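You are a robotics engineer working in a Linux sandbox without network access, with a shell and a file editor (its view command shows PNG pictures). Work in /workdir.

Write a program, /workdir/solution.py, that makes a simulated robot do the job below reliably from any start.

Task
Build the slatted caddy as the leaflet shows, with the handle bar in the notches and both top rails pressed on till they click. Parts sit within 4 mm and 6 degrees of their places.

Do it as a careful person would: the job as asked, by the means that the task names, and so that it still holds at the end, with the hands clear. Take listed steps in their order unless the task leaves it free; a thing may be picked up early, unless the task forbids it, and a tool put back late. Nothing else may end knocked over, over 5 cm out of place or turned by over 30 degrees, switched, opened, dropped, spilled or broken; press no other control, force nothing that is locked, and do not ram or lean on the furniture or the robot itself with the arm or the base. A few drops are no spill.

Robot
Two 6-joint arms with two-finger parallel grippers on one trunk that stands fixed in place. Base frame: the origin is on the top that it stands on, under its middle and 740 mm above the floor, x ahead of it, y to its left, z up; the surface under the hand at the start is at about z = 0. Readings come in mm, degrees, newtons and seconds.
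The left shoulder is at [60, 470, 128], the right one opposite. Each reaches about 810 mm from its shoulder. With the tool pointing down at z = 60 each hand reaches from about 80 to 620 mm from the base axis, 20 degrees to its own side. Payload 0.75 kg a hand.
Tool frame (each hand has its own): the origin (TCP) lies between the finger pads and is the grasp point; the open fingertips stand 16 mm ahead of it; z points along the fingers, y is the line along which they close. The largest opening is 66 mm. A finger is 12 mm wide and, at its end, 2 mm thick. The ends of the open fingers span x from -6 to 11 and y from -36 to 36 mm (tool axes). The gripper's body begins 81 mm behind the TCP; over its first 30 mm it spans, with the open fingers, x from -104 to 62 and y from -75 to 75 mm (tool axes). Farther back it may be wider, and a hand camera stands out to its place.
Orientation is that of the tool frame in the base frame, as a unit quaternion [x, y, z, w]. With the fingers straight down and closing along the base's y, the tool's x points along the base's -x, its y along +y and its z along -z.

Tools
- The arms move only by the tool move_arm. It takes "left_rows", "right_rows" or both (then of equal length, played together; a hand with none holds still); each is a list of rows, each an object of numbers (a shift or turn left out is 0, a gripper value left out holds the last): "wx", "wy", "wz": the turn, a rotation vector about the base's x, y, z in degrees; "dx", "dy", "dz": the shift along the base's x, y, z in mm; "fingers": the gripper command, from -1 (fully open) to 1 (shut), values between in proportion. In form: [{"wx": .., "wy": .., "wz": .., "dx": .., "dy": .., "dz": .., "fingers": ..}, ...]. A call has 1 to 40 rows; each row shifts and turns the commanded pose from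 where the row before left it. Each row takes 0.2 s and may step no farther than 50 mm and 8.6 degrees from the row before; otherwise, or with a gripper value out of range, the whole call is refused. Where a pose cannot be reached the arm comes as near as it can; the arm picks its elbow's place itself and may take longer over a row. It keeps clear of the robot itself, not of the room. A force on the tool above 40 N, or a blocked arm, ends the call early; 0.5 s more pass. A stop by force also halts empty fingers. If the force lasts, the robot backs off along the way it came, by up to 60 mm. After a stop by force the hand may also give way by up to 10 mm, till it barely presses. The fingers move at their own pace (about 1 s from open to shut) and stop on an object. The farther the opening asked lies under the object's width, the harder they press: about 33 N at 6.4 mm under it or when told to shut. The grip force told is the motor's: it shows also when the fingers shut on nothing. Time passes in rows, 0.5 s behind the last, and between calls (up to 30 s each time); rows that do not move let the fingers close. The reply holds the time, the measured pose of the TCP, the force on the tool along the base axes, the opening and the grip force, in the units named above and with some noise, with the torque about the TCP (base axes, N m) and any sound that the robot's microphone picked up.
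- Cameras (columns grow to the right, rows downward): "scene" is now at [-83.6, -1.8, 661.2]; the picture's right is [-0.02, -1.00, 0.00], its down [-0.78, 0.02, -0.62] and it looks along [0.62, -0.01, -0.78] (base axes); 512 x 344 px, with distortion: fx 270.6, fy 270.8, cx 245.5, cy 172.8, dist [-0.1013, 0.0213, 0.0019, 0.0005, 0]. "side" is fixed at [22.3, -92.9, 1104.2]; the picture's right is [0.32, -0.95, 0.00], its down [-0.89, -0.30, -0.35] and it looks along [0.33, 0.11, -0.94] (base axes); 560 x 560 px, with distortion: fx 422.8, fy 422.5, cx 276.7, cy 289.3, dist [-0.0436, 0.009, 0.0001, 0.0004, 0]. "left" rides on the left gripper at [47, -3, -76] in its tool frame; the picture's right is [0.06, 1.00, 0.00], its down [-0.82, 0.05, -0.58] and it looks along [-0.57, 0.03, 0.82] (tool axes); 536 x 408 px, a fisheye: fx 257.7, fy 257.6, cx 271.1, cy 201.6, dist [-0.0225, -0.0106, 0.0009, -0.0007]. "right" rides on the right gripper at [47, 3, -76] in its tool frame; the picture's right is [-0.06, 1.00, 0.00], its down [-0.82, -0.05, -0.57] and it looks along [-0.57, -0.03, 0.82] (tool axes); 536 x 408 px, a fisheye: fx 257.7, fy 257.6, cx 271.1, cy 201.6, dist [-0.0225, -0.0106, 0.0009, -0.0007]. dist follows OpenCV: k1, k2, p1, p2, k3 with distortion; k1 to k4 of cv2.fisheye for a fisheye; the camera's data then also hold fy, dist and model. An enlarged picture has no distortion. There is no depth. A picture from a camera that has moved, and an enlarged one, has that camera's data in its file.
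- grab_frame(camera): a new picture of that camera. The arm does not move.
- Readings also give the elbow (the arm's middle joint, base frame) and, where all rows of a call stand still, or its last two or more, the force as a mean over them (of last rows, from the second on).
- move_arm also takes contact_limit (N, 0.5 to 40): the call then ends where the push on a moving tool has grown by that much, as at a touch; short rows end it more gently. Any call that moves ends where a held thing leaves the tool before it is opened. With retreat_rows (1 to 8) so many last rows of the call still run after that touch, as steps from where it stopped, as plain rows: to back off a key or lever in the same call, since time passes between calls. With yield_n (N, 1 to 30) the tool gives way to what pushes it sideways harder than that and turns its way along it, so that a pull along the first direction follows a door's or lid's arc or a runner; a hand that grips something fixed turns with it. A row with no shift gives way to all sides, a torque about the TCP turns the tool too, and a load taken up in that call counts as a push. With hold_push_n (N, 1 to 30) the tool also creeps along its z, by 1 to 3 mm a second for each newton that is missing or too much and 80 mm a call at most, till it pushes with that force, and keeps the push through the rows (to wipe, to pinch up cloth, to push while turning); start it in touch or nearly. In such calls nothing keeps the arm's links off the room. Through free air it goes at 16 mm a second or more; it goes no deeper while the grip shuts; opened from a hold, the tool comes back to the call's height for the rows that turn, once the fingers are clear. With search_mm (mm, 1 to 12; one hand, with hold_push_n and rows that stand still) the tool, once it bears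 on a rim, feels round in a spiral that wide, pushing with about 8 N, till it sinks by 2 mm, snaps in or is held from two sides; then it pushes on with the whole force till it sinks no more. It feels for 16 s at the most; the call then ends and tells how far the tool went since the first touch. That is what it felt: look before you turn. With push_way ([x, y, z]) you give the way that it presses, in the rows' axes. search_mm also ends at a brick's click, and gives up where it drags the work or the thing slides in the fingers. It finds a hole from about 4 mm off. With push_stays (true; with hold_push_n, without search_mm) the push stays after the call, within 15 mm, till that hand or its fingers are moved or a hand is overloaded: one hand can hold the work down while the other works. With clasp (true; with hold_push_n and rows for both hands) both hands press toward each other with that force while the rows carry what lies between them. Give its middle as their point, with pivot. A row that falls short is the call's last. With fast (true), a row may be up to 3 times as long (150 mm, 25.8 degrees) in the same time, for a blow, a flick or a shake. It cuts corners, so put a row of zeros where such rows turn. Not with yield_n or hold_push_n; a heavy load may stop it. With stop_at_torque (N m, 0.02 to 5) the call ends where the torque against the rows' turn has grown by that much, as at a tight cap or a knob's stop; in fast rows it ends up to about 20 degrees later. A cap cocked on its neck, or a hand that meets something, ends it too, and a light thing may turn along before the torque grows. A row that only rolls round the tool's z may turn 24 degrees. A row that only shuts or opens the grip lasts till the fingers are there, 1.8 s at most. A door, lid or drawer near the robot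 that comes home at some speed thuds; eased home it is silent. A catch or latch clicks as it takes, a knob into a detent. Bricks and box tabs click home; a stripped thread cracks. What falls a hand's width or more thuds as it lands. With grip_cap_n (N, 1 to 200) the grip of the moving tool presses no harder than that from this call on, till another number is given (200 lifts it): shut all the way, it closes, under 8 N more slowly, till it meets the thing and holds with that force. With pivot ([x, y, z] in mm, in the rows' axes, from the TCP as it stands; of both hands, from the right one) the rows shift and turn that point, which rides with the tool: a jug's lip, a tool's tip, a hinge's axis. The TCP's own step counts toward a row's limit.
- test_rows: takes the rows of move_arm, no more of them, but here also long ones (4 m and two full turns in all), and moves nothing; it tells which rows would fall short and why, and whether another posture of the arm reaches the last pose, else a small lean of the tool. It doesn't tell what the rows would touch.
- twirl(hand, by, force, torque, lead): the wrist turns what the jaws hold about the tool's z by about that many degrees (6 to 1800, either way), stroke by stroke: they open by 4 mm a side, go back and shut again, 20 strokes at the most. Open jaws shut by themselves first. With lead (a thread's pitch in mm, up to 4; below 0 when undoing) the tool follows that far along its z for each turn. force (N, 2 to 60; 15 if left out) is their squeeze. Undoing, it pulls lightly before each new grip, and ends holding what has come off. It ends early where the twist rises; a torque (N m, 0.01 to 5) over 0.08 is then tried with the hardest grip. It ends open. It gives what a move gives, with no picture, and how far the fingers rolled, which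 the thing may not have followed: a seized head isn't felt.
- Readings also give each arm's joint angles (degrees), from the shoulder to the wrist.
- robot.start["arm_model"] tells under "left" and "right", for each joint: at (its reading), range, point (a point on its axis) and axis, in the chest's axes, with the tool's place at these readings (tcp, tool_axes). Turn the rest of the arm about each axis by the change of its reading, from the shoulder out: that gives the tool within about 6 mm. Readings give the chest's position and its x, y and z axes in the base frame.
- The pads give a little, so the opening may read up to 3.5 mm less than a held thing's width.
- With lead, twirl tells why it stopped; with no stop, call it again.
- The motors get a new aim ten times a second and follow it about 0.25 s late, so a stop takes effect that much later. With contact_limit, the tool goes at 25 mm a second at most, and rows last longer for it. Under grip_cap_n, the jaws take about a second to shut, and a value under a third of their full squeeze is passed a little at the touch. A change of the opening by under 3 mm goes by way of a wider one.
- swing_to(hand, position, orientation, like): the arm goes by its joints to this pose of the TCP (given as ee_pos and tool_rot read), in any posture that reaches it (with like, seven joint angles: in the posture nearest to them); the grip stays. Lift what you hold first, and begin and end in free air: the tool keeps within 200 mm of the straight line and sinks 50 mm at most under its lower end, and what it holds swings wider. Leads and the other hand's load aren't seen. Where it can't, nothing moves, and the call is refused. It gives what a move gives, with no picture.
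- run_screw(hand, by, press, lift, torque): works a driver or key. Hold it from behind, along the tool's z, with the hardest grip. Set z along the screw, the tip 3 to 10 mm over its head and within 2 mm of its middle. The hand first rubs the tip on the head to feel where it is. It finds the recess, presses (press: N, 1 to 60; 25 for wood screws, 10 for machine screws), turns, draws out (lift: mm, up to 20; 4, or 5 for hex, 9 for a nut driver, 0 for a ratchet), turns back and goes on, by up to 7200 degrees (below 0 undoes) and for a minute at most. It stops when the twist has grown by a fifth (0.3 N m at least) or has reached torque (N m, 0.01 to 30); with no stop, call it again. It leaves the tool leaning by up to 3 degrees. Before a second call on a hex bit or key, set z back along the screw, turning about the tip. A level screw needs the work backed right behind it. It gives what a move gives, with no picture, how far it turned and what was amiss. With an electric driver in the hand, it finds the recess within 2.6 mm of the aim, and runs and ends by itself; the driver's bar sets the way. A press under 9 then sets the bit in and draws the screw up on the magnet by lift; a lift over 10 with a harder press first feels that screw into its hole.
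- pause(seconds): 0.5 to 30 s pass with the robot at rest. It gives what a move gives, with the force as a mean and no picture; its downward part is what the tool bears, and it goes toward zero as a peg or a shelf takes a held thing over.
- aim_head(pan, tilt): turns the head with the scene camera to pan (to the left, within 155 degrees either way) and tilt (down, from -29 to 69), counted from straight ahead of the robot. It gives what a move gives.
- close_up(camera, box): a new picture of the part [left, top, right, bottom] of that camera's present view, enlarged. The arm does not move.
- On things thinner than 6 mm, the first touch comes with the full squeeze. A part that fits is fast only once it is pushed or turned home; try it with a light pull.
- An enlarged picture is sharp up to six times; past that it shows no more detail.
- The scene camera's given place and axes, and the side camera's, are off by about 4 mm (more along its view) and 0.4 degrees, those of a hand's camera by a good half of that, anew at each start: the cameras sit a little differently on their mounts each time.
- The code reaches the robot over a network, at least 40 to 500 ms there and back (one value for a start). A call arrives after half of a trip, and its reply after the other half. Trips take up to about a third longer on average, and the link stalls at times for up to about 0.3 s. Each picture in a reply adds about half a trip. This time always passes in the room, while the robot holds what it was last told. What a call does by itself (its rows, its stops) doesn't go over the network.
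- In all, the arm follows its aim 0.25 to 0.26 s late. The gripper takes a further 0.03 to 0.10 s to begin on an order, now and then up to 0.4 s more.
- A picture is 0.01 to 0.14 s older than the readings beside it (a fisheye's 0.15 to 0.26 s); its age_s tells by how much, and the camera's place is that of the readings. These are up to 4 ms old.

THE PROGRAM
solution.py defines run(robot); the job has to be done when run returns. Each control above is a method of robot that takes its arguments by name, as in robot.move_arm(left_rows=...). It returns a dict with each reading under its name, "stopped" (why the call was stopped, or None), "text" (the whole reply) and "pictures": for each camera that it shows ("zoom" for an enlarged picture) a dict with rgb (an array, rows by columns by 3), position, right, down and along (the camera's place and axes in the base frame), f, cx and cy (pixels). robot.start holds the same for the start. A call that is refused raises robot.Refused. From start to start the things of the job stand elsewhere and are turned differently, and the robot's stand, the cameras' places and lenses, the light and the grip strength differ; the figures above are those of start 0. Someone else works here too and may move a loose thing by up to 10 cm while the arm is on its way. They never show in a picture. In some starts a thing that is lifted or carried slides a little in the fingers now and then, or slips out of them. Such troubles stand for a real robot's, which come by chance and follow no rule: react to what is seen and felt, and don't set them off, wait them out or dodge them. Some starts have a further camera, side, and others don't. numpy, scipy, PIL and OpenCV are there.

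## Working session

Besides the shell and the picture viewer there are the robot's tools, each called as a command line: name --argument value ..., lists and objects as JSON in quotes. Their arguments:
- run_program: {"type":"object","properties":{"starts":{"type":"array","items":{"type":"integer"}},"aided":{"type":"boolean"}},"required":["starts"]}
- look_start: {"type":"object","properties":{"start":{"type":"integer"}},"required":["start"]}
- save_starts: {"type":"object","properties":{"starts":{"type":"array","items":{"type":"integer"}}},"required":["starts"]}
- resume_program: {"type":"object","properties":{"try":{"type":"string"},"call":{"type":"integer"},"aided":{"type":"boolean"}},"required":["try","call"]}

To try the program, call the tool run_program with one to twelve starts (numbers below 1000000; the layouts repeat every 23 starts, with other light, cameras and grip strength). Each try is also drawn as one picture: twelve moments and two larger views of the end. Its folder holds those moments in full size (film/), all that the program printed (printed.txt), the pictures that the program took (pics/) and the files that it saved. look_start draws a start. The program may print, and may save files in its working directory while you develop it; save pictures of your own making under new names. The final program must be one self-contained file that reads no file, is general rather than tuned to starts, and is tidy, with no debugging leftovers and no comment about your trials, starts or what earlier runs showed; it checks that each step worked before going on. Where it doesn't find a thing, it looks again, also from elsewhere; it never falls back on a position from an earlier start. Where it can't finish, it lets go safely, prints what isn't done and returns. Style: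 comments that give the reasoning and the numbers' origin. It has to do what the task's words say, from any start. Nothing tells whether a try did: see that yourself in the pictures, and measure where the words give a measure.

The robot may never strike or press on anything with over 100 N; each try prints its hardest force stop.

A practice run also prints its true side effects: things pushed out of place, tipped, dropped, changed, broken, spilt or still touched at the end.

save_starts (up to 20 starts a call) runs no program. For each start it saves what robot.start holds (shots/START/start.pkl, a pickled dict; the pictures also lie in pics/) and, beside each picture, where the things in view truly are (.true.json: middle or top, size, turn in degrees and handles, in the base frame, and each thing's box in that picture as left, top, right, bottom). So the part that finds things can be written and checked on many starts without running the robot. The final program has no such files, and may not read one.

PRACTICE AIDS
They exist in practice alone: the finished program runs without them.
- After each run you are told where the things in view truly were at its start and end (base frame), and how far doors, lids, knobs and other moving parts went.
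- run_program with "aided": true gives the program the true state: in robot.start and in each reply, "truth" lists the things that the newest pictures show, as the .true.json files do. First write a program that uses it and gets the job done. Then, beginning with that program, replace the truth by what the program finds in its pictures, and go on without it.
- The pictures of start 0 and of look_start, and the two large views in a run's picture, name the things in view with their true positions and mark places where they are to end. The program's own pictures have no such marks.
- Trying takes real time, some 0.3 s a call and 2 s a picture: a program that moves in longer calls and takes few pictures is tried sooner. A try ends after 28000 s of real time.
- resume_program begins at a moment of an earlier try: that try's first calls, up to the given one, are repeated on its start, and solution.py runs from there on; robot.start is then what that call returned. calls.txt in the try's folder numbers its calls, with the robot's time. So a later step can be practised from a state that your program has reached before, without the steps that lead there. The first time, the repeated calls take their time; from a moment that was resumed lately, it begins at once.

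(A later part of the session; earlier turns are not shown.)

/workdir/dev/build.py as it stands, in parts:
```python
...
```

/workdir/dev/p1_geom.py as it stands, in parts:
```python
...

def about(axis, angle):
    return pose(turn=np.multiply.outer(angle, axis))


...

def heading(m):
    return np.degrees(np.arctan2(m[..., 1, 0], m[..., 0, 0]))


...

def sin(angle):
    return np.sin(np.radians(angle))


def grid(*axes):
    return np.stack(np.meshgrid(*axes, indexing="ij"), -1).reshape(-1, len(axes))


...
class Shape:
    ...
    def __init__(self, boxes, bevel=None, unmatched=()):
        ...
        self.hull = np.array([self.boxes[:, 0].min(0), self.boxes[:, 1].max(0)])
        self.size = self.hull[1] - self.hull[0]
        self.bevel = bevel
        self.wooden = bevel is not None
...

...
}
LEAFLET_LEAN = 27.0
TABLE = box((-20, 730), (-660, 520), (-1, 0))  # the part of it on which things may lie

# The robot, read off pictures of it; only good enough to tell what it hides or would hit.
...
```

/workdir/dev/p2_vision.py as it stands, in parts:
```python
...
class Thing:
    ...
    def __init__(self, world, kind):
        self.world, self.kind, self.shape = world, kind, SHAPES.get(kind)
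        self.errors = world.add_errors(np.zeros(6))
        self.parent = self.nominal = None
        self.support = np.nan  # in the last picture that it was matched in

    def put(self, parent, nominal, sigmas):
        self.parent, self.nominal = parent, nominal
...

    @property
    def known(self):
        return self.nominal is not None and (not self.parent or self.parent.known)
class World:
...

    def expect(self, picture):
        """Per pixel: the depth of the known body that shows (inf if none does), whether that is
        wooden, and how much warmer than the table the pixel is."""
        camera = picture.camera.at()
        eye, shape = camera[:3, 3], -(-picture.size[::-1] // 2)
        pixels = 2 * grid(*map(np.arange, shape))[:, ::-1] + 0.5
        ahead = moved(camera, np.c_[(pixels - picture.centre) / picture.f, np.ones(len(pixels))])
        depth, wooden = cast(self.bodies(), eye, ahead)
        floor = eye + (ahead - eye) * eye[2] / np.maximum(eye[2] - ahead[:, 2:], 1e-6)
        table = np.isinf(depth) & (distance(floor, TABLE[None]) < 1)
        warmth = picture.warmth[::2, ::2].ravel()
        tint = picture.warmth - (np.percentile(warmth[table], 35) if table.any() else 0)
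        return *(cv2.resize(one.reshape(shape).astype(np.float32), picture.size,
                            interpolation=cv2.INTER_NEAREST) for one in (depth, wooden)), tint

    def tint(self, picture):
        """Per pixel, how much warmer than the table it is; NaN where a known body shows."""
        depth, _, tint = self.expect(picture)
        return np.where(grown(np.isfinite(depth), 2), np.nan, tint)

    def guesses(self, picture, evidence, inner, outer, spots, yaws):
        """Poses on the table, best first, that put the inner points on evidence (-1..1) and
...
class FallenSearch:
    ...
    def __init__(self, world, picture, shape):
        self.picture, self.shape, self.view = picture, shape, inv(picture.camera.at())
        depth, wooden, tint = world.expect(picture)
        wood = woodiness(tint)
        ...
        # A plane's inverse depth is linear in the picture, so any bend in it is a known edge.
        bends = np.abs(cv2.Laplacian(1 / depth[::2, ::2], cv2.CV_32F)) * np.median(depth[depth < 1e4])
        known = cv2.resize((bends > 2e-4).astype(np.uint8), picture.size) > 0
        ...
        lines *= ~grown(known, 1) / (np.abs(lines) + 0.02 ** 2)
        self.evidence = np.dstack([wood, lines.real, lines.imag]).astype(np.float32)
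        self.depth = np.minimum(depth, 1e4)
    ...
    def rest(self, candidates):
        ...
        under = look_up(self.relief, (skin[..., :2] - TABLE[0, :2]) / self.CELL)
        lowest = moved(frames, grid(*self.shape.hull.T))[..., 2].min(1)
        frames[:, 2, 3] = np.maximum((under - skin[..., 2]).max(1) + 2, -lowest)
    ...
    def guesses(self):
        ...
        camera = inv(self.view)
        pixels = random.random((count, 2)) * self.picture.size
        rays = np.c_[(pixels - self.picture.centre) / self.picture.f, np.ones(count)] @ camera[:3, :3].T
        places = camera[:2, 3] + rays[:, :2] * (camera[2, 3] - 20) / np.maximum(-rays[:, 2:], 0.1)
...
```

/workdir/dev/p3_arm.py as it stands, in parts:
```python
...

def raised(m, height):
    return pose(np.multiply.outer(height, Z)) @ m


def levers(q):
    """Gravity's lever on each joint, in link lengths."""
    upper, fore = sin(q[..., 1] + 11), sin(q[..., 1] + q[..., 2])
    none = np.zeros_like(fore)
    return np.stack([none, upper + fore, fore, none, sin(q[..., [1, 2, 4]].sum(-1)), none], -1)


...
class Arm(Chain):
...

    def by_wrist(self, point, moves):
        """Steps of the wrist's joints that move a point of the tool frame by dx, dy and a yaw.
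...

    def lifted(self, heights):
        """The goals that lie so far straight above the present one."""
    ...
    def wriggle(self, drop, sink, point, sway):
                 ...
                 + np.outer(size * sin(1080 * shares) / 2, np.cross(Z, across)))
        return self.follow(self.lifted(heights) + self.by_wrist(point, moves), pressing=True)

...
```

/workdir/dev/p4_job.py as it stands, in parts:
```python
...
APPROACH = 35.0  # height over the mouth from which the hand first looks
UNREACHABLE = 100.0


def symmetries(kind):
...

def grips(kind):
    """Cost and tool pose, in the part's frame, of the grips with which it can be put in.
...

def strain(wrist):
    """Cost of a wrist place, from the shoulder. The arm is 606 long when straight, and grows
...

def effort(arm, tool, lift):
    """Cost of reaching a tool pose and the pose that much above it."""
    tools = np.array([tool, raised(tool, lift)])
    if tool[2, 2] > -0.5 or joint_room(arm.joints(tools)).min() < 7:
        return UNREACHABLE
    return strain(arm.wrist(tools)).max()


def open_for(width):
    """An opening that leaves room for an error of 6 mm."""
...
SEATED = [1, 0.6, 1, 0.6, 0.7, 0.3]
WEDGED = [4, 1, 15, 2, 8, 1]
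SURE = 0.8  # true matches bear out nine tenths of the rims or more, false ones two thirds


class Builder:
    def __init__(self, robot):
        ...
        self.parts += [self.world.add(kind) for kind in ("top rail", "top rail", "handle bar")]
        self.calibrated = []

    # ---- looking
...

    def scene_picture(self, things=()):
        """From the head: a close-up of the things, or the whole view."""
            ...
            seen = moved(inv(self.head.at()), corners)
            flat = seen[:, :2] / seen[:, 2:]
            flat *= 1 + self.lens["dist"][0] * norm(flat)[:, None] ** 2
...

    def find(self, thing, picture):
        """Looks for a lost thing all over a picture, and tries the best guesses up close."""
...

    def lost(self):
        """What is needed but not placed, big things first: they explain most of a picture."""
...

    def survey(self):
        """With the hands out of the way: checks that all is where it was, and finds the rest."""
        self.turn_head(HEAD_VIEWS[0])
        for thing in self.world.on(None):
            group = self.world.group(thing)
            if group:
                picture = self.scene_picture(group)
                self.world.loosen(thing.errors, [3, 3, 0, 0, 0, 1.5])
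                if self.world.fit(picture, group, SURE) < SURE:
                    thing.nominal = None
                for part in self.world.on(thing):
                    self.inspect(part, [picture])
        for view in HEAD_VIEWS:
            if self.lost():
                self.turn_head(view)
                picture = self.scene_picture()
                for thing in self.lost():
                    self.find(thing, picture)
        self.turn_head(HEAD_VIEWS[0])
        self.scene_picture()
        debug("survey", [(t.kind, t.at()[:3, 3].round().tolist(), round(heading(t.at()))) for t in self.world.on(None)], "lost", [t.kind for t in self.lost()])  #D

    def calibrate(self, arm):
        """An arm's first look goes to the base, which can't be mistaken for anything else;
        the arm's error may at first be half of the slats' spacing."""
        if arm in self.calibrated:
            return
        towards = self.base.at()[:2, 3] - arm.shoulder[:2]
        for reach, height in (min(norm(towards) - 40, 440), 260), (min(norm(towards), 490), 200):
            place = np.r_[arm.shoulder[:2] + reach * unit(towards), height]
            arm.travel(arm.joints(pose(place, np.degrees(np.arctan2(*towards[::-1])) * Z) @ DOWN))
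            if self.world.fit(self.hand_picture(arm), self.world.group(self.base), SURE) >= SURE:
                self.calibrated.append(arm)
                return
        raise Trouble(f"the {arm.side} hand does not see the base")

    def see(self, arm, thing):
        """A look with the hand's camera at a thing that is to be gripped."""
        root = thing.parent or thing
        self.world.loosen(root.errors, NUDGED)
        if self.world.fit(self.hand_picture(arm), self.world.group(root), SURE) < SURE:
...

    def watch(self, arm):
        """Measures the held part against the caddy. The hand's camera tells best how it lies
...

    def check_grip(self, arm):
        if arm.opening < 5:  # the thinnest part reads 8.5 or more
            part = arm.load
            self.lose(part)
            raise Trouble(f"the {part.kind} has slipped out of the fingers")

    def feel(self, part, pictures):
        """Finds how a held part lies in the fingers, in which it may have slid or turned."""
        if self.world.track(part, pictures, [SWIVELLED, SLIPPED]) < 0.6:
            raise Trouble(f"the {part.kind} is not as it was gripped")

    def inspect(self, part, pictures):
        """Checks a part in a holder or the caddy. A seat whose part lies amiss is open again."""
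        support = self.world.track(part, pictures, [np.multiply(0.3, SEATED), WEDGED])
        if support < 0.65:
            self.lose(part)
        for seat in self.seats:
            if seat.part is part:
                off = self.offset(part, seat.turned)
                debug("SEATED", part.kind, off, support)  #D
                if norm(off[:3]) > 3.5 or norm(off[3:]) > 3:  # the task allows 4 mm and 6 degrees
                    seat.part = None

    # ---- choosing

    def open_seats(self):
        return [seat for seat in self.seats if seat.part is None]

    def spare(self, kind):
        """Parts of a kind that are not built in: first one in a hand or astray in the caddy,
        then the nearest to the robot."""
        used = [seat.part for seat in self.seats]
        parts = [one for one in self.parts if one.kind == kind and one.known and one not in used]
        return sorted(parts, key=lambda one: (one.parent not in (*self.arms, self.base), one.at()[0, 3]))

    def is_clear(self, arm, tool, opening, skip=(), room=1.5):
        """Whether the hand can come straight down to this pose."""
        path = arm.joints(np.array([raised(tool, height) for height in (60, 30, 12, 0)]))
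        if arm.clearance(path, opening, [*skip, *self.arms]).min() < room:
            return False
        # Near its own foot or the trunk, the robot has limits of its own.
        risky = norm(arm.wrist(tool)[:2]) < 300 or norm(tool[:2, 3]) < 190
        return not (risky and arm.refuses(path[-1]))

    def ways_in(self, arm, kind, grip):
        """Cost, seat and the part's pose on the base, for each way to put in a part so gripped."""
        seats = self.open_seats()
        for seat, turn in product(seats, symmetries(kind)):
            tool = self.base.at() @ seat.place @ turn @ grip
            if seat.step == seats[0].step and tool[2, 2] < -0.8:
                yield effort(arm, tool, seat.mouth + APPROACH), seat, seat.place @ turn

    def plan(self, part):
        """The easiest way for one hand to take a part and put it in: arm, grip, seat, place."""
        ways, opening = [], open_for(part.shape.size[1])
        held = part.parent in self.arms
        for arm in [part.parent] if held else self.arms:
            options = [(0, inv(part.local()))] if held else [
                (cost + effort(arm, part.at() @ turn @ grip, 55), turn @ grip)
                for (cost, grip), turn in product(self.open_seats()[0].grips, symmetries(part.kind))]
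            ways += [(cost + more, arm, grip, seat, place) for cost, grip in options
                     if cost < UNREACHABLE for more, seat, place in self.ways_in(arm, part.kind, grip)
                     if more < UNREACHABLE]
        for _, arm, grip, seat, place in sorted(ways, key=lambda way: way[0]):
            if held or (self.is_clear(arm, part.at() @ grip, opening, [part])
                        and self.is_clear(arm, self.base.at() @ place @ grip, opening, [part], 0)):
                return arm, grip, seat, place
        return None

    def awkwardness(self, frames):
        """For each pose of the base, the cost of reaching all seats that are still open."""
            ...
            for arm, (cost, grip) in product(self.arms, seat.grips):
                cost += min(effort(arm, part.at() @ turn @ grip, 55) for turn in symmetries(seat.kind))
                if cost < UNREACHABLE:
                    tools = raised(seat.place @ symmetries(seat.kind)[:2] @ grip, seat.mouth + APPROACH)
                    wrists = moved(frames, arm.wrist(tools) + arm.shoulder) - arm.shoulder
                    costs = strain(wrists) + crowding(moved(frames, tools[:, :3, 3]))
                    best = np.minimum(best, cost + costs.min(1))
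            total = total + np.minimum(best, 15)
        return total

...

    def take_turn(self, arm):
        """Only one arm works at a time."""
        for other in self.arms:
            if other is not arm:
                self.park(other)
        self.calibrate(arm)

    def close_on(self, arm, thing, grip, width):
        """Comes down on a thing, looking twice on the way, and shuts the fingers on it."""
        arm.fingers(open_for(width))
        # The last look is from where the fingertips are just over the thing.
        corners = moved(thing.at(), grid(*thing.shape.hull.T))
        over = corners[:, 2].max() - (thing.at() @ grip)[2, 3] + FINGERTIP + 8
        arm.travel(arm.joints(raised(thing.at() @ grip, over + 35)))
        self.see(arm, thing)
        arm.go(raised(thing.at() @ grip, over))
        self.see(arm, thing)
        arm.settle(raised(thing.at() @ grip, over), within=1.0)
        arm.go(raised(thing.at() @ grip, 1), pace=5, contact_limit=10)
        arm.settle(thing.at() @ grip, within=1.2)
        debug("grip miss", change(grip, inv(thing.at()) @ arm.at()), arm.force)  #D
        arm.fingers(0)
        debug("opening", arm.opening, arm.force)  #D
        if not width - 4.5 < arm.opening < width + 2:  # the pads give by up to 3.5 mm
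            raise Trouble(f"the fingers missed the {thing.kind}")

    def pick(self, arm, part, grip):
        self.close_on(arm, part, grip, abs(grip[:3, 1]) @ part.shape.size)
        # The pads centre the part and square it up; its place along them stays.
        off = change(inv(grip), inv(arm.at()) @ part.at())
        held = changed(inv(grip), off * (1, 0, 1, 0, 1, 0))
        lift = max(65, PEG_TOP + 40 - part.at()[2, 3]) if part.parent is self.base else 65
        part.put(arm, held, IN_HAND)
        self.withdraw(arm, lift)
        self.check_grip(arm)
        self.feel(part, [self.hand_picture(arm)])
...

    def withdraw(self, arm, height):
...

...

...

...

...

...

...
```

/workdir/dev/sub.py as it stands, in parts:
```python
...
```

View /tmp/o.png

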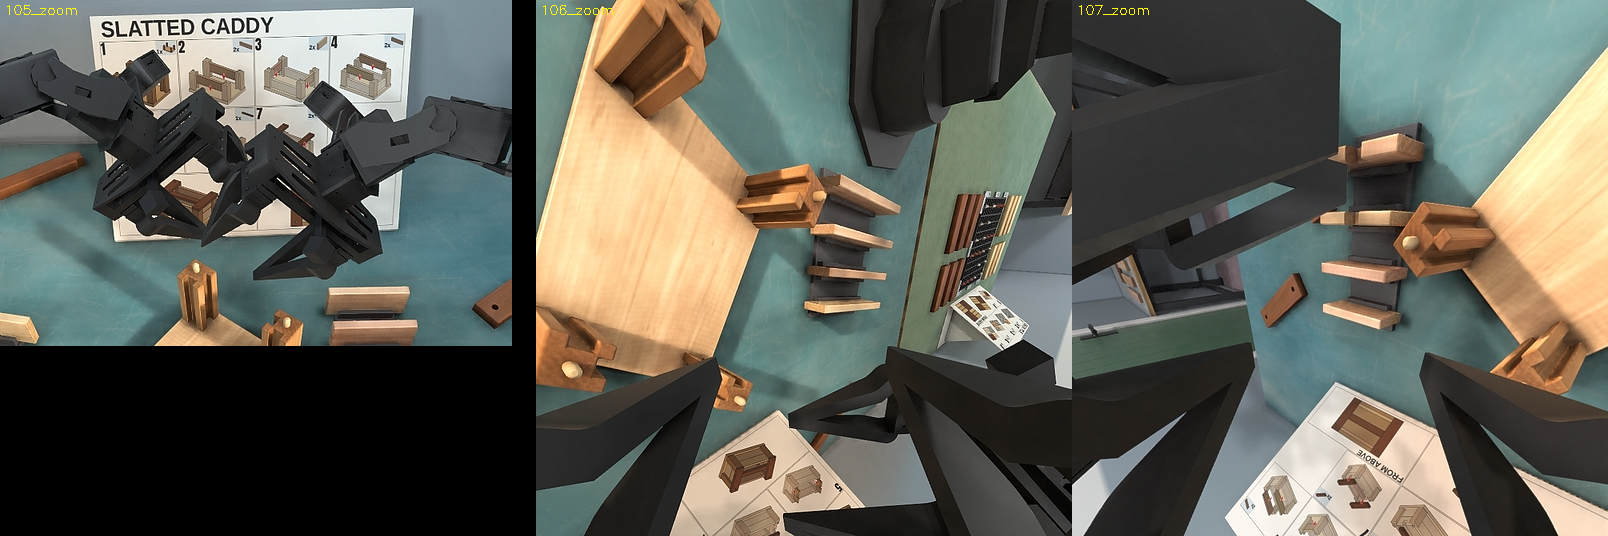

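```bash
cd /workdir; python - <<'E'
import json, numpy as np
np.set_printoptions(precision=1,suppress=True,linewidth=200)
for d in ('018_start34','018_start41'):
    M=[json.loads(l) for l in open(f'runs/{d}/mv.txt')]
    i=[k for k,m in enumerate(M) if m['stop']]
    for k in i[-1:]:
        for m in M[k-2:k+4]: print(m['call'],m['fn'],m['n'],round(m['dt'],1),'q0',np.array(m['q0']),'miss',np.array(m['want'])-m['q'],'aim-q',np.array(m['aim'])-m['q'],m['stop'])
    print()
E
python dev/ev.py 018 | cut -c1-110
```

```text
141 settle 1 1.6 q0 [ 48.1  28.2  85.5  -6.1  74.1 -39.4] miss [ 0.  -0.2  0.  -0.  -0.1 -0.3] aim-q [-0.4 -0.6 -0.1 -0.  -0.1 -0.5] None
143 withdraw 10 3.2 q0 [ 48.1  28.7  85.7  -6.1  74.2 -38.9] miss [ 0.1 -0.  -0.5 -0.1  0.2 -0.1] aim-q [-0.3 -1.8 -1.1 -0.   0.2 -0.6] None
145 travel 45 6.7 q0 [ 48.1  24.4  80.2  -5.8  84.2 -40.2] miss [  3.8   9.8  -7.8   5.5 -11.   82.7] aim-q [0. 0. 0. 0. 0. 0.] stopped in row 27 (right hand): the held thing left the tool; the commanded pose is now the measured one
147 travel 25 6.5 q0 [53.1 20.2 64.9  1.7 92.  71.3] miss [ 1.9 -1.   3.2 -1.4 -2.   1.7] aim-q [ 1.6 -1.4  3.1 -1.4 -2.   1.1] None


018_start24
   258 grip9 +27s fit179 right notched slatx1 0.91 d=2.3/5.6 after pushed [-2.1
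   318 grip11 +2s fit215 right top railx1 1.00 d=8.9/22.5 after opening 39.1
018_start34
   115 grip4 +26s fit80 right end slatx1 0.89 d=1.6/14.9 after pushed [-1.8
   145 grip5 +10s TEXT move_arm ['heard: thud', 'stopped in row 27 (right hand): the held thing left the tool;
   145 grip5 +10s TROUBLE the right arm was held up (stopped in row 27 (right hand): the held thing left the t
   147 grip5 +17s TROUBLE the right arm was held up (None)
   161 grip5 +31s TROUBLE can't see the end slat
   175 grip5 +46s TROUBLE can't see the end slat
018_start41
   132 grip4 +7s fit84 right end slatx1 0.99 d=5.4/4.9 after in hand [-1.
   143 grip4 +25s fit94 right end slatx1 0.94 d=1.8/5.2 after pushed [-1.5
   228 grip7 +3s TROUBLE the long slat has slipped out of the fingers
   246 grip7 +26s TROUBLE can't see the long slat
   259 grip7 +37s TROUBLE can't see the long slat
   272 grip7 +47s TROUBLE can't see the long slat
018_start51
018_start60
018_start67
   238 grip8 +3s fit149 right notched slatx1 1.00 d=2.1/4.2 after opening 11.4
   268 grip9 +3s fit169 right notched slatx1 0.98 d=10.6/6.2 after opening 11.5
   281 grip9 +25s fit186 right notched slatx1 0.89 d=0.5/10.0 after pushed [-0.4
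```

```bash
cd /workdir; cp -r dev /tmp/dev_bak6; cat > /tmp/e.py <<'E'
exec(open('/workdir/dev/sub.py').read())
# ---------------- geometry
sub('p1_geom.py','''def heading(m):''','''def raised(m, height):
    return pose(np.multiply.outer(height, Z)) @ m


def backed(tool, length):
    """A tool pose drawn back along its fingers."""
    return tool @ pose(np.multiply.outer(length, -Z))


def heading(m):''',
'''def grid(*axes):''','''def angle(a, b):
    return np.degrees(np.arccos(np.clip((a * b).sum(-1), -1, 1)))


def grid(*axes):''',
'''        self.size = self.hull[1] - self.hull[0]
''','''        self.size, self.corners = self.hull[1] - self.hull[0], grid(*self.hull.T)
''',
'def about(axis, angle):\n    return pose(turn=np.multiply.outer(angle, axis))','def about(axis, degrees):\n    return pose(turn=np.multiply.outer(degrees, axis))',
'def sin(angle):\n    return np.sin(np.radians(angle))','def sin(degrees):\n    return np.sin(np.radians(degrees))')
# ---------------- arm
sub('p3_arm.py','''def raised(m, height):
    return pose(np.multiply.outer(height, Z)) @ m


''','')
between('p3_arm.py','    def by_wrist(','    def lifted(','''    def by_wrist(self, point, moves, frame):
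        """Steps of the wrist's joints that move a point of the tool frame by dx, dy and a yaw in
        a frame's axes. The big joints stick and jump by a millimetre or two; the wrist runs freely."""
        now, *turned = inv(frame) @ self.tool(self.q + np.eye(7, 6, -1)[[0, 4, 5, 6]]) @ pose(point)
        slopes = np.array([change(now, one)[[0, 1, 5]] for one in turned])
        return moves @ inv(slopes) @ np.eye(6)[3:]

    def settle(self, tool, within, point=(0, 0, 0), frame=np.eye(4)):
        """Brings a point of the tool frame to where this tool pose has it, within so many mm
        across a frame's z. The wrist does the last bit, which tilts the tool by under a degree."""
        for attempt in range(4):
            off = change(*inv(frame) @ self.tool([self.q, self.joints(tool)]) @ pose(point))
            if attempt < 2 and (abs(off[2]) > 2 or norm(off[:2]) > 2 + within or norm(off[3:5]) > 1):
                step = self.joints(tool) - self.q
                step[:3] *= np.abs(step[:3]) > 0.1
            elif norm(off[:2]) > within or abs(off[5]) > within / 2:
                step = self.by_wrist(point, off[[0, 1, 5]], frame).clip(-1.5, 1.5)
            else:
                return
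            self.follow([self.q + step])

''')
sub('p3_arm.py','self.by_wrist(point, moves), pressing','self.by_wrist(point, moves, pose()), pressing')
# ---------------- vision
sub('p2_vision.py','''        self.support = np.nan  # in the last picture that it was matched in
''','''        self.support = np.nan  # in the last picture that it was matched in
        self.last_place = None  # once it is lost
''',
'''    @property
    def known(self):''','''    def corners(self):
        return moved(self.at(), self.shape.corners)

    @property
    def known(self):''')
between('p2_vision.py','    def expect(','    def tint(','''    def expect(self, picture):
        """Per pixel: the depth of the known body that shows (inf if none does), whether that is
        wooden, and how much warmer than the table the pixel is. The last is NaN where wood can't
        be told: beyond the table, and on or near the leaflet, which has pictures of the parts."""
        camera, bodies = picture.camera.at(), self.bodies()
        eye, shape = camera[:3, 3], -(-picture.size[::-1] // 2)
        pixels = 2 * grid(*map(np.arange, shape))[:, ::-1] + 0.5
        ahead = moved(camera, np.c_[(pixels - picture.centre) / picture.f, np.ones(len(pixels))])
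        depth, wooden = cast(bodies, eye, ahead)
        floor = eye + (ahead - eye) * eye[2] / np.maximum(eye[2] - ahead[:, 2:], 1e-6)
        table = np.isinf(depth) & (distance(floor, TABLE[None]) < 1)
        sheets = [(None, frame, ROUND_LEAFLET) for _, frame, one in bodies if one is SHAPES["leaflet"]]
        clear = (table | np.isfinite(depth)) & (cast(sheets, eye, ahead)[0] >= depth)
        warmth = picture.warmth[::2, ::2].ravel()
        depth, wooden, clear = (cv2.resize(one.reshape(shape).astype(np.float32), picture.size,
                                           interpolation=cv2.INTER_NEAREST) for one in (depth, wooden, clear))
        tint = picture.warmth - (np.percentile(warmth[table], 35) if table.any() else 0)
        return depth, wooden, np.where(clear > 0, tint, np.nan)

''')
E
python /tmp/e.py; grep -n "TABLE" dev/p*.py
```

```text
dev/p1_geom.py:211:TABLE = box((-20, 730), (-660, 520), (-1, 0))  # the part of it on which things may lie
dev/p2_vision.py:308:        table = np.isinf(depth) & (distance(floor, TABLE[None]) < 1)
dev/p2_vision.py:348:        spots = grid(*[np.arange(*span, 9) for span in TABLE.T[:2]])
dev/p2_vision.py:388:        spans = [np.arange(*span, self.CELL) for span in TABLE.T[:2]]
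dev/p2_vision.py:409:        under = look_up(self.relief, (skin[..., :2] - TABLE[0, :2]) / self.CELL)
```

```bash
cd /workdir; cat > /tmp/e.py <<'E'
exec(open('/workdir/dev/sub.py').read())
sub('p1_geom.py','LEAFLET_LEAN = 27.0\n','LEAFLET_LEAN = 27.0\nROUND_LEAFLET = Shape([box((-10, 60), 450, (-10, 315))])  # with the error of its place\n')
between('p2_vision.py','    def expect(','    def guesses(self, picture, evidence','''    def expect(self, picture):
        """Per pixel: the depth of the known body that shows (inf if none does), whether that is
        wooden, whether a stray part could be told there (not beyond the table, nor before the
        leaflet, which has pictures of the parts), and how much warmer than the table it is."""
        camera, bodies = picture.camera.at(), self.bodies()
        eye, shape = camera[:3, 3], -(-picture.size[::-1] // 2)
        pixels = 2 * grid(*map(np.arange, shape))[:, ::-1] + 0.5
        ahead = moved(camera, np.c_[(pixels - picture.centre) / picture.f, np.ones(len(pixels))])
        depth, wooden = cast(bodies, eye, ahead)
        floor = eye + (ahead - eye) * eye[2] / np.maximum(eye[2] - ahead[:, 2:], 1e-6)
        table = np.isinf(depth) & (distance(floor, TABLE[None]) < 1)
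        sheet = [(None, frame, ROUND_LEAFLET) for _, frame, one in bodies if one is SHAPES["leaflet"]]
        plain = (table | np.isfinite(depth)) & (cast(sheet, eye, ahead)[0] >= depth)
        warmth = picture.warmth[::2, ::2].ravel()
        tint = picture.warmth - (np.percentile(warmth[table], 35) if table.any() else 0)
        return *(cv2.resize(one.reshape(shape).astype(np.float32), picture.size,
                            interpolation=cv2.INTER_NEAREST) for one in (depth, wooden, plain)), tint

    def tint(self, picture):
        """Per pixel, how much warmer than the table it is; NaN where a known body shows."""
        depth, _, _, tint = self.expect(picture)
        return np.where(grown(np.isfinite(depth), 2), np.nan, tint)

''')
sub('p2_vision.py','depth, wooden, tint = world.expect(picture)','depth, wooden, plain, tint = world.expect(picture)',
'np.dstack([wood, lines.real, lines.imag]).astype(np.float32)','np.dstack([wood, lines.real, lines.imag]).astype(np.float32) * plain[..., None]',
'np.median(depth[depth < 1e4])','picture.camera.at()[2, 3]',
'lowest = moved(frames, grid(*self.shape.hull.T))','lowest = moved(frames, self.shape.corners)',
'''        pixels = random.random((count, 2)) * self.picture.size
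''','''        odds = (self.evidence[..., 0].clip(0) + norm(self.evidence[..., 1:]) + 0.01).astype(float)
        pixels = np.c_[np.divmod(random.choice(odds.size, count, p=odds.ravel() / odds.sum()),
                                 odds.shape[1])[::-1]]
''')

# ---------------- job
between('p4_job.py','def grips(kind):','def strain(','''def grip_at(top, spot, tilt, short):
    """The tool's pose on a part that reaches top above and below its middle. The fingertips go
    26 mm deep, or end so much short of the underside."""
    tip = FINGERTIP * sin(90 - tilt) + 8 * abs(sin(tilt))
    return pose((spot, 0, max(top - 10, tip + short - top))) @ about(X, 180) @ about(Y, tilt)


def grips(kind):
    """Cost and tool pose, in the part's frame, of the grips with which it can be put in.
    A tilt along the part lengthens the reach."""
    for (rank, spot), tilt in product(enumerate(GRIP_SPOTS[kind]), (0, -6, 6, -12, 12, -24, 24)):
        yield 0.5 * rank + (tilt / 12) ** 2, grip_at(SHAPES[kind].size[2] / 2, spot, tilt, 3)


def end_grips(kind):
    """Grips from beyond either end. They leave room for nearly any grip of the other hand."""
    for yaw, roll in product((0, 180), range(0, 360, 90)):
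        yield about(Z, yaw) @ about(X, roll) @ pose((SHAPES[kind].size[0] / 2 - 10) * X) @ about(Y, -90)


def any_grips(kind):
    """Cost and tool pose of grips from all sides, for a part that can't be taken as usual."""
    shape = SHAPES[kind]
    far = shape.size[0] / 2 - (30 if kind == "handle bar" else 16)  # the bar's ends are narrower
    spots = (-31, 31) if kind == "notched slat" else np.linspace(-far, far, 2 * int(far / 18) + 1)
    for roll, yaw, spot, tilt in product(range(0, 360, 90), (0, 180), spots, range(-60, 61, 20)):
        turn = about(X, roll) @ about(Z, yaw)
        top = abs(turn[:3, 2]) @ shape.size / 2
        grip = turn @ grip_at(top, spot - 8 * sin(tilt), tilt, 2)
        if distance(moved(grip, fill(WRIST.boxes, 15)), shape.boxes).min() > 8:
            yield (spot / 50) ** 2 + (tilt / 25) ** 2, grip
    yield from ((5, grip) for grip in end_grips(kind))


def width_in(shape, grip):
    return abs(grip[:3, 1]) @ shape.size


def fit_together(shape, *two):
    """Whether two hands can have these grips on one part. Each comes from its own side, so
    that they meet at about a right angle."""
    if not 55 < angle(two[0][:3, 2], two[1][:3, 2]) < 118:
        return False
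    a, b = (np.r_[finger_shape(open_for(width_in(shape, grip))).boxes, WRIST.boxes] for grip in two)
    relative = inv(two[0]) @ two[1]
    return all(distance(moved(frame, fill(one, 14)), other).min() > 6
               for frame, one, other in [(relative, b, a), (inv(relative), a, b)])


''')
between('p4_job.py','def effort(','def open_for(','''def effort(arm, tool, lift):
    """Cost of reaching a tool pose, and the poses that much above it and behind it."""
    tools = np.array([tool, raised(tool, lift), backed(tool, lift)])
    if tool[2, 2] > -0.45 or joint_room(arm.joints(tools)).min() < 7:
        return UNREACHABLE
    return strain(arm.wrist(tools)).max()


''')
sub('p4_job.py','UNREACHABLE = 100.0\n','UNREACHABLE = 100.0\nPASSING = 8.0  # the cost of passing a part from hand to hand\n',
'WEDGED = [4, 1, 15, 2, 8, 1]\n','WEDGED = [4, 1, 15, 2, 8, 1]\nFALLEN = [4, 4, 4, 8, 5, 4]\nSTIRRED = [0.3, 0.3, 0.3, 0.5, 0.2, 0.2]\n',
'false ones two thirds\n','false ones two thirds\nLIKELY = 0.6  # enough for a thing that is known to be about there\n')
between('p4_job.py','    def scene_picture(','            flat = seen','''    def scene_picture(self, things=(), round_about=None):
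        """From the head: a close-up of the things or round about a place, or the whole view."""
        low, high = np.zeros(2), self.frame - 1.0
        points = [one.corners() for one in things]
        if round_about is not None:
            points.append(round_about * (1, 1, 0) + grid((-150, 150), (-150, 150), [20]))
        if points:
            seen = moved(inv(self.head.at()), np.vstack(points))
''')
between('p4_job.py','    def find(self, thing, picture):','    def lost(','''    def confirm(self, thing, picture, guesses, spread, least):
        """Takes the guessed pose that the picture bears out best, if it does so well enough."""
        supports = []
        for guess in guesses:
            thing.put(None, guess, spread)
            supports.append(self.world.fit(picture, self.world.group(thing), least=2))
        thing.put(None, guesses[np.argmax(supports)], spread)
        if self.world.fit(picture, self.world.group(thing), least) < least:
            thing.nominal = None
        return thing.known

    def find(self, thing, picture):
        """Looks all over a picture for a thing that stands on the table as it should, and tries
        the best guesses up close."""
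        if thing is self.leaflet:
            thing.put(None, next(self.world.guess_leaflet(picture), None), np.zeros(6))
            return
        thing.put(None, pose(), GUESSED)
        group = self.world.group(thing)
        points = np.vstack([moved(one.at(), np.r_[one.shape.points - 2.5 * sum(one.shape.faces),
                                                  fill(one.shape.boxes[:1], 20, 4)]) for one in group])
        points = points[::len(points) // 150 + 1]
        thing.nominal = None
        rest = pose(-thing.shape.hull[0, 2] * Z)
        for _, guess in zip(range(5), self.world.guess_wood(picture, points, rest)):
            thing.put(None, guess, GUESSED)
            # Only the end holder's contents tell its two ways round apart.
            guesses = [guess, guess @ about(Z, 180)][:1 + (thing.kind == "end holder")]
            if self.world.fit(picture, group, least=2) > LIKELY and self.confirm(
                    thing, self.scene_picture(group), guesses, GUESSED, SURE):
                return
            thing.nominal = None

    def search_views(self, part):
        """Pictures in which a fallen part may show, the likeliest first. The hands look last,
        from above, as the caddy hides its inside and the table behind it from the head."""
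        middle = self.base.at()[:3, 3]
        places = [] if part.last_place is None else [part.last_place]
        for place in places:
            yield self.scene_picture(round_about=place)
        for guess in FallenSearch(self.world, self.scene_picture(), part.shape).guesses()[:2]:
            yield self.scene_picture(round_about=guess[:3, 3])
        yield self.scene_picture([self.base])
        for place in *places, middle, middle + (170, 80, 0), middle + (170, -80, 0):
            arm = min(self.arms, key=lambda one: norm(one.shoulder - place))
            self.take_turn(arm)
            picture = self.look_down(arm, place, 260)
            self.world.fit(picture, [one for one in self.world.things if one.known and one.shape.wooden])
            yield picture

    def find_fallen(self, part):
        """Looks for a part that may lie anyhow. It may also have fallen into its place."""
        for picture in self.search_views(part):
            for guess in FallenSearch(self.world, picture, part.shape).guesses()[:3]:
                part.put(None, guess, FALLEN)
                close = self.scene_picture([part]) if picture.camera is self.head else picture
                guesses = [guess, guess @ about(X, 180)][:1 + (part.kind == "notched slat")]
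                if self.confirm(part, close, guesses, FALLEN, 0.75):
                    debug("RECOVER found", part.kind, part.at()[:3, 3], part.at()[2, :3], part.support)  #D
                    for seat, turn in product(self.open_seats(), symmetries(part.kind)):
                        if seat.kind == part.kind and self.is_home(part, seat.place @ turn):
                            self.seat(part, seat, seat.place @ turn)
                    return

''')
between('p4_job.py','    def survey(self):','    def watch(','''    def survey(self):
        """With the hands out of the way: checks that all is where it was, and finds the rest."""
        self.turn_head(HEAD_VIEWS[0])
        # A fallen part may lie across the others, and hide up to half of their rims.
        least = 0.5 if any(part.last_place is not None for part in self.lost()) else SURE
        for thing in self.world.on(None):
            group = self.world.group(thing)
            if group:
                picture = self.scene_picture(group)
                self.world.loosen(thing.errors, [3, 3, 0, 0, 0, 1.5])
                if self.world.fit(picture, group, least) < least:
                    self.lose(thing)
                for part in self.world.on(thing):
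                    self.inspect(part, [picture], least - 0.25)
        for view in HEAD_VIEWS:
            things = [one for one in self.lost() if "slat" not in one.kind]
            if things:
                self.turn_head(view)
                picture = self.scene_picture()
                for thing in things:
                    self.find(thing, picture)
        self.turn_head(HEAD_VIEWS[0])
        for part in self.lost():
            if part in self.parts and self.base.known:
                self.find_fallen(part)
        debug("survey", [(t.kind, t.at()[:3, 3].round().tolist(), round(heading(t.at()))) for t in self.world.on(None)], "lost", [t.kind for t in self.lost()])  #D

    def look_down(self, arm, place, height):
        """A picture from over a place, or from as near to that as the arm reaches with ease."""
        towards = place[:2] - arm.shoulder[:2]
        reach = np.clip(norm(towards) - 20, 280, 640 - 0.75 * height)
        spot = np.r_[arm.shoulder[:2] + reach * unit(towards), height]
        arm.travel(arm.joints(pose(spot, np.degrees(np.arctan2(*towards[::-1])) * Z) @ DOWN))
        return self.hand_picture(arm)

    def calibrate(self, arm):
        """An arm's first look goes to the base, which can't be mistaken for anything else;
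        the arm's error may at first be half of the slats' spacing."""
        for height in 260, 200:
            if arm not in self.calibrated:
                picture = self.look_down(arm, self.base.at()[:3, 3], height)
                if self.world.fit(picture, self.world.group(self.base), SURE) >= SURE:
                    self.calibrated.append(arm)
        if arm not in self.calibrated:
            raise Trouble(f"the {arm.side} hand does not see the base")

    def see(self, arm, thing):
        """A look with the hand's camera at a thing that is to be gripped."""
        picture, root = self.hand_picture(arm), thing.parent or thing
        if root in self.arms:
            self.check_grip(root)
            self.feel(thing, [picture])
        elif root in self.parts:
            if not self.world.track(thing, [picture], [STIRRED, FALLEN]) > LIKELY:
                self.lose(thing)
        else:
            self.world.loosen(root.errors, NUDGED)
            if self.world.fit(picture, self.world.group(root), 0.7) < 0.7:
                raise Trouble(f"the {root.kind} is not where it was")
            if thing.support < LIKELY:
                self.inspect(thing, [picture], LIKELY)
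        if not thing.known:
            raise Trouble(f"the {thing.kind} is not where it was")

''')
between('p4_job.py','    def check_grip(','    def spare(','''    def check_grip(self, arm):
        if arm.opening < 5:  # the thinnest part reads 8.5 or more
            part = arm.load
            self.lose(part)
            raise Trouble(f"the {part.kind} has slipped out of the fingers")

    def feel(self, part, pictures):
        """Finds how a held part lies in the fingers, in which it may have slid or turned."""
        if self.world.track(part, pictures, [SWIVELLED, SLIPPED]) < LIKELY:
            raise Trouble(f"the {part.kind} is not as it was gripped")

    def inspect(self, part, pictures, least):
        """Checks a part in a holder or the caddy. A seat whose part lies amiss is open again."""
        support = self.world.track(part, pictures, [np.multiply(0.3, SEATED), WEDGED])
        if support < least:
            self.lose(part)
        for seat in self.seats:
            if seat.part is part:
                debug("SEATED", part.kind, self.offset(part, seat.turned), support)  #D
                if not self.is_home(part, seat.turned):
                    seat.part = None

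    def is_home(self, part, place):
        off = self.offset(part, place)
        return norm(off[:3]) < 3.5 and norm(off[3:]) < 3  # the task allows 4 mm and 6 degrees

    def seat(self, part, seat, place):
        part.put(self.base, place, SEATED)
        seat.part, seat.turned = part, place

    def lose(self, thing):
        thing.last_place = thing.at()[:3, 3]
        thing.parent = thing.nominal = None
        for seat in self.seats:
            if seat.part is thing:
                seat.part = None

    # ---- choosing

    def open_seats(self):
        return [seat for seat in self.seats if seat.part is None]

    def other(self, arm):
        return self.arms[arm is self.arms[0]]

''')
between('p4_job.py','    def spare(','    def awkwardness(','''    def spare(self, kind):
        """Parts of a kind that are not built in: first one in a hand, then one that lies about,
        and of those in a holder the nearest to the robot."""
        used = [seat.part for seat in self.seats]
        parts = [one for one in self.parts if one.kind == kind and one.known and one not in used]
        return sorted(parts, key=lambda one: (
            one.parent not in self.arms, one.parent in self.holders, -round(one.at()[2, 3] / 20), one.at()[0, 3]))

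    def is_clear(self, arm, path, opening, skip=(), room=1.5):
        """Whether the hand can go through these poses, of which the last is the deepest."""
        path, tool = arm.joints(path), path[-1]
        if arm.clearance(path, opening, [*skip, *self.arms]).min() < room:
            return False
        # Near its own foot or the trunk, the robot has limits of its own.
        risky = norm(arm.wrist(tool)[:2]) < 300 or norm(tool[:2, 3]) < 190
        return not (risky and arm.refuses(path[-1]))

    def can_take(self, arm, part, grip):
        tool, opening = part.at() @ grip, open_for(width_in(part.shape, grip))
        return self.is_clear(arm, np.r_[raised(tool, [50, 20]), backed(tool, STAGES)], opening, [part])

    def can_put(self, arm, part, grip, place):
        tool, opening = self.base.at() @ place @ grip, open_for(part.shape.size[1])
        return self.is_clear(arm, raised(tool, STAGES), opening, [part], 0)

    def ways_in(self, arm, kind, grip):
        """Cost, seat and the part's pose on the base, for each way to put in a part so gripped."""
        seats, ways = self.open_seats(), []
        for seat, turn in product(seats, symmetries(kind)):
            tool = self.base.at() @ seat.place @ turn @ grip
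            if seat.step == seats[0].step and tool[2, 2] < -0.8:
                ways.append((effort(arm, tool, seat.mouth + APPROACH), seat, seat.place @ turn))
        return cheapest(ways)

    def usual_grips(self, arm, kind):
        """Cost and grip, and the part's pose on the base, for all that this arm can put in."""
        return cheapest((cost + more, turn @ grip, place) for (cost, grip), turn
                        in product(self.open_seats()[0].grips, symmetries(kind))
                        for more, _, place in self.ways_in(arm, kind, turn @ grip))

    def direct_pick(self, part):
        """The easiest arm and grip that take a part and put it in, or None."""
        ways = cheapest((cost + effort(arm, part.at() @ grip, 55), arm, grip, place)
                        for arm in self.arms for cost, grip, place in self.usual_grips(arm, part.kind))
        return next(((arm, grip) for _, arm, grip, place in ways
                     if self.can_take(arm, part, grip) and self.can_put(arm, part, grip, place)), None)

    def second_grips(self, arm, part):
        """Cost and grip with which an arm may take a part over: to put it in, or else to hold
        it by an end while the other hand takes a new grip."""
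        ways = [(cost, grip, place) for cost, grip, place in self.usual_grips(arm, part.kind)]
        back = self.usual_grips(self.other(arm), part.kind)
        for end in end_grips(part.kind):
            costs = (cost for cost, grip, _ in back if fit_together(part.shape, end, grip))
            ways.append((PASSING + next(costs, UNREACHABLE), end, None))
        return cheapest(ways)

    def relay_pick(self, part):
        """The easiest arm and grip that take a part for the other hand to take over, or None."""
        onward = {arm: self.second_grips(self.other(arm), part) for arm in self.arms}
        ways, best = [], (UNREACHABLE, None)
        for (cost, grip), arm in product(any_grips(part.kind), self.arms):
            tool = part.at() @ grip
            ways.append((cost + (angle(tool[:3, 2], -Z) / 30) ** 2 + effort(arm, tool, 55), arm, grip))
        for cost, arm, grip in cheapest(ways):
            if onward[arm] and cost + onward[arm][0][0] < best[0] and self.can_take(arm, part, grip):
                costs = (more for more, second, _ in onward[arm] if fit_together(part.shape, grip, second))
                best = min(best, (cost + next(costs, UNREACHABLE), (arm, grip)), key=lambda way: way[0])
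        return best[1]

    def meeting(self, part, grips):
        """A pose in the air at which the left and the right hand can have these grips, or None.
        Both point down and inwards alike. Beyond the caddy is best, in case the part falls."""
        left, right = grips[self.arms[0]], grips[self.arms[1]]
        up, side = -unit(left[:3, 2] + right[:3, 2]), unit(right[:3, 2] - left[:3, 2])
        centred = np.eye(4)
        centred[:3, :3] = np.cross(side, up), side, up
        centred = centred @ pose(-(left[:3, 3] + right[:3, 3]) / 2)
        ways = []
        for x, z, yaw in product((270, 320, 370), (200, 250), (0, -20, 20)):
            frame = pose((x, 0, z), yaw * Z) @ centred
            ways.append((z / 50 - x / 100 + abs(yaw) / 20
                         + sum(effort(arm, frame @ grips[arm], 70) for arm in self.arms), frame))
        for _, frame in cheapest(ways):
            if all(self.is_clear(arm, backed(frame @ grips[arm], STAGES), 66, [part], 20)
                   for arm in self.arms):
                return frame
        return None

''')
sub('p4_job.py','def open_for(width):','''def cheapest(ways):
    """Those of the ways (a cost comes first in each) that can be done, the cheapest first."""
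    return sorted((way for way in ways if way[0] < UNREACHABLE / 2), key=lambda way: way[0])


def open_for(width):''',
'UNREACHABLE = 100.0\n','STAGES = np.array([60, 30, 12, 0])  # of an approach, at which the room is checked\nUNREACHABLE = 100.0\n',
'''                cost += min(effort(arm, part.at() @ turn @ grip, 55) for turn in symmetries(seat.kind))
                if cost < UNREACHABLE:
                    tools = raised(seat.place @ symmetries(seat.kind)[:2] @ grip, seat.mouth + APPROACH)
                    wrists = moved(frames, arm.wrist(tools) + arm.shoulder) - arm.shoulder
                    costs = strain(wrists) + crowding(moved(frames, tools[:, :3, 3]))
                    best = np.minimum(best, cost + costs.min(1))
            total = total + np.minimum(best, 15)
''','''                cost += min(1.5 * PASSING, *(effort(arm, part.at() @ turn @ grip, 55)
                                             for turn in symmetries(seat.kind)))
                tools = raised(seat.place @ symmetries(seat.kind)[:2] @ grip, seat.mouth + APPROACH)
                wrists = moved(frames, arm.wrist(tools) + arm.shoulder) - arm.shoulder
                costs = strain(wrists) + crowding(moved(frames, tools[:, :3, 3]))
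                best = np.minimum(best, cost + costs.min(1))
            total = total + np.minimum(best, 40)
''')
between('p4_job.py','    def take_turn(','    def slide_base(','''    def take_turn(self, arm):
        """Only one arm works at a time."""
        self.park(self.other(arm))
        self.calibrate(arm)

    def close_on(self, arm, thing, grip, width):
        """Comes up to a thing along the fingers, looking twice, and shuts them on it."""
        # The last look is from where the fingertips are just short of the thing.
        lengths = np.arange(60, 0, -2)
        room = distance(moved(backed(grip, lengths), fill(finger_shape(0).boxes, 6)), thing.shape.boxes)
        short = lengths[np.argmax(room.min(1) < 8)] + 2
        arm.fingers(open_for(width))
        arm.travel(arm.joints(backed(thing.at() @ grip, short + 35)))
        self.see(arm, thing)
        arm.go(backed(thing.at() @ grip, short))
        self.see(arm, thing)
        tool = thing.at() @ grip
        arm.settle(backed(tool, short), 1.0, frame=tool)
        if arm.follow(arm.line(backed(tool, 1), 5), contact_limit=10):
            if norm(change(arm.at(), tool)[:3]) > 4:
                raise Trouble(f"the fingers met something on their way to the {thing.kind}")
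        else:
            arm.settle(tool, 1.2, frame=tool)
        debug("grip miss", change(pose(), inv(tool) @ arm.at()), arm.force)  #D
        arm.fingers(0)
        debug("opening", arm.opening, arm.force)  #D
        if not width - 4.5 < arm.opening < width + 2:  # the pads give by up to 3.5 mm
            raise Trouble(f"the fingers missed the {thing.kind}")

    def take(self, arm, part, grip):
        self.close_on(arm, part, grip, width_in(part.shape, grip))
        # The pads centre the part and square it up; its place along them stays.
        off = change(inv(grip), inv(arm.at()) @ part.at())
        part.put(arm, changed(inv(grip), off * (1, 0, 1, 0, 1, 0)), np.zeros(6))
        part.loosen_in_hand(IN_HAND)

    def pick(self, arm, part, grip):
        self.take_turn(arm)
        self.take(arm, part, grip)
        heights = np.arange(65, 170, 13)
        room = arm.clearance(arm.joints(raised(arm.at(), heights)), arm.opening)
        self.withdraw(arm, heights[np.argmax(np.minimum(room, 15))])
        self.check_grip(arm)
        self.feel(part, [self.hand_picture(arm)])
        debug("in hand", change(inv(grip), part.local()), arm.opening)  #D

    def pass_on(self, giver):
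        """Passes the held part to the other hand."""
        part, taker = giver.load, self.other(giver)
        for _, grip, place in self.second_grips(taker, part):
            if fit_together(part.shape, inv(part.local()), grip) and (
                    place is None or self.can_put(taker, part, grip, place)):
                frame = self.meeting(part, {giver: inv(part.local()), taker: grip})
                if frame is not None:
                    break
        else:
            raise Trouble(f"the {part.kind} can't be put in as it is held")
        debug("PASS", part.kind, giver.side, inv(part.local())[:3, 2:].T, grip[:3, 2:].T, frame[:3, 3])  #D
        if taker not in self.calibrated:
            self.take_turn(taker)
        self.take_turn(giver)
        giver.travel(giver.joints(frame @ inv(part.local())))
        self.check_grip(giver)
        self.feel(part, [self.hand_picture(giver), self.scene_picture([part])])
        if fit_together(part.shape, inv(part.local()), grip):  # else it has slid, and is planned anew
            opening = open_for(giver.opening)
            self.take(taker, part, grip)
            giver.fingers(opening)
            giver.go(backed(giver.at(), 70), pace=8)
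            self.park(giver)
            self.check_grip(taker)
            self.feel(part, [self.hand_picture(taker)])
            debug("in hand", change(inv(grip), part.local()), taker.opening)  #D

    def set_down(self, arm):
        """Lays the held part on the freest spot of the table that the arm reaches."""
        part = arm.load
        spots = grid(np.arange(120, 520, 30), np.arange(-480, 481, 30), [20])
        spots = spots[np.abs(norm(spots - arm.shoulder) - 390) < 80]
        room = np.min([distance(moved(inv(frame), spots), shape.hull[None]) for owner, frame, shape
                       in self.world.bodies() if owner not in (*self.arms, part)], axis=0)
        spot = spots[room.argmax()]
        tool = pose(spot, np.degrees(np.arctan2(*(spot - arm.shoulder)[1::-1])) * Z) @ DOWN
        self.take_turn(arm)
        arm.travel(arm.joints(raised(tool, 190)))
        arm.follow(arm.line(tool, 5), pressing=True, contact_limit=6)
        arm.fingers(66)
        self.lose(part)
        self.withdraw(arm, 120)

    def withdraw(self, arm, height):
        """Straight up, and slowly while the hand is still among things."""
        start = arm.at()
        heights = np.r_[0, 3, 7, 12, 18, np.arange(26, height, 12)]
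        path = arm.joints(raised(start, np.r_[heights[heights < height], height]))
        path = path[joint_room(path) > 0]
        stopped = arm.follow(path, pressing=True) if len(path) else None
        if stopped:
            raise Trouble(f"the {arm.side} arm was held up ({stopped})")

''')
sub('p4_job.py','''            if all(self.is_clear(arm, frames[k] @ grip, open_for(POST), self.world.group(self.base) if k else [self.base])
                   for k in (0, last // 2, last)):''','''            if all(self.is_clear(arm, raised(frames[k] @ grip, STAGES), open_for(POST),
                                 self.world.group(self.base) if k else [self.base])
                   for k in (0, last // 2, last)):''',
'arm.settle(self.holding(part, place, hover), foot, 0.6)','arm.settle(self.holding(part, place, hover), 0.6, foot)',
'''        part.put(self.base, place, SEATED)
        seat.part, seat.turned, seat.clicked = part, place, arm.clicked
''','''        self.seat(part, seat, place)
        seat.clicked = arm.clicked
''','        self.inspect(part, pictures)\n        if seat.part','        self.inspect(part, pictures, LIKELY)\n        if seat.part',
'''        part = arm.load
        arm.travel(arm.joints(self.holding(part, place, seat.mouth + APPROACH)))''','''        part = arm.load
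        self.take_turn(arm)
        arm.travel(arm.joints(self.holding(part, place, seat.mouth + APPROACH)))''',
'''np.zeros(6))
        part.loosen_in_hand(IN_HAND)''','IN_HAND)')
between('p4_job.py','''    def lose(self, thing):
        thing.parent =''',None,'''    def advance(self):
        """Takes the next step: picks a part up, passes it on or puts it in."""
        kind = self.open_seats()[0].kind
        parts = self.spare(kind)
        if not self.base.known or not parts:
            raise Trouble(f"can't see the {kind if self.base.known else 'base'}")
        for arm in self.arms:
            if arm.load is parts[0]:
                grip = inv(arm.load.local())
                for _, seat, place in self.ways_in(arm, kind, grip):
                    if self.can_put(arm, arm.load, grip, place):
                        debug("PLAN put", kind, arm.side, seat.place[:3, 3], arm.joints(self.base.at() @ place @ grip))  #D
                        return self.insert(arm, seat, place)
                return self.pass_on(arm)
            if arm.load:
                return self.set_down(arm)
        if len(self.open_seats()) == len(self.seats) and self.slides < 3:
            step = self.better_place()
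            self.slides = 3 if step is None else self.slides + 1
            if step is not None:
                return self.slide_base(step)
        # A part that lies about is cleared away first, even if it takes both hands.
        strays = [part for part in parts if part.parent not in self.holders]
        for some, planner in product((strays, parts[len(strays):]), (self.direct_pick, self.relay_pick)):
            for part in some:
                way = planner(part)
                if way:
                    debug("PLAN pick", kind, way[0].side, way[1][:3, 3], way[1][:3, 2], (part.at() @ way[1])[:3, 2])  #D
                    return self.pick(way[0], part, way[1])
        raise Trouble(f"no hand can take the {kind} to its place")

    def back_off(self):
        """Takes both hands out of the way; a part that is still held comes along."""
        for arm in self.arms:
            if arm.load and arm.opening < 5:
                self.lose(arm.load)
        for arm in sorted(self.arms, key=lambda one: one.load is not None):
            if np.abs(arm.q - PARK).max() > 5:
                arm.goal, arm.trim = arm.q, arm.trim.clip(-0.7, 0.7)
                if not arm.load:
                    arm.fingers(open_for(arm.opening))
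                    arm.follow(arm.line(backed(arm.at(), 45), 6), pressing=True)
                self.withdraw(arm, max(190 - arm.at()[2, 3], 0))
                arm.swing(arm.q)  # a sudden stop leaves the command unknown
                self.park(arm)

    def begin(self):
        for arm in self.arms:
            arm.swing(PARK)

    def build(self):
        setbacks, most_done = 0, 0
        while setbacks < 6:
            try:
                self.back_off()
                self.survey()
                if not self.open_seats():
                    return
                while self.open_seats():
                    checkpoint(self)  #D
                    self.advance()
                    done = len(self.seats) - len(self.open_seats())
                    if done > most_done:
                        setbacks, most_done = 0, done
            except Trouble as trouble:
                print(f"Setback: {trouble}.")
                debug("TROUBLE", trouble)  #D
                checkpoint(self)  #D
                setbacks += 1


def run(robot):
    builder = Builder(robot)
    builder.begin()
    builder.build()
''')
sub('p4_job.py','        self.calibrated = []\n','        self.calibrated, self.slides = [], 0\n')
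E
python /tmp/e.py; python dev/build.py; grep -n "def loosen" -A7 dev/p2_vision.py | head -12
```

```text
192:    def loosen(self, sigmas):
193-        """Allows for shifts along and turns about its own axes; in a hand, about the pads."""
194-        frame = self.local()
195-        axes, lever = frame[:3, :3].T, frame[:3, 3] * (self.parent in self.world.arms)
196-        ways = np.block([[axes, 0 * axes], [np.radians(np.cross(axes, lever)), axes]])
197-        self.world.loosen(self.errors, np.diag(sigmas) @ ways)
198-
199-    def local(self, state=None):
--
231:    def loosen(self, errors, spread):
232-        """spread holds a sigma for each error, or a row for each way in which they change."""
233-        ways = np.diag(spread) if np.ndim(spread) == 1 else spread
```

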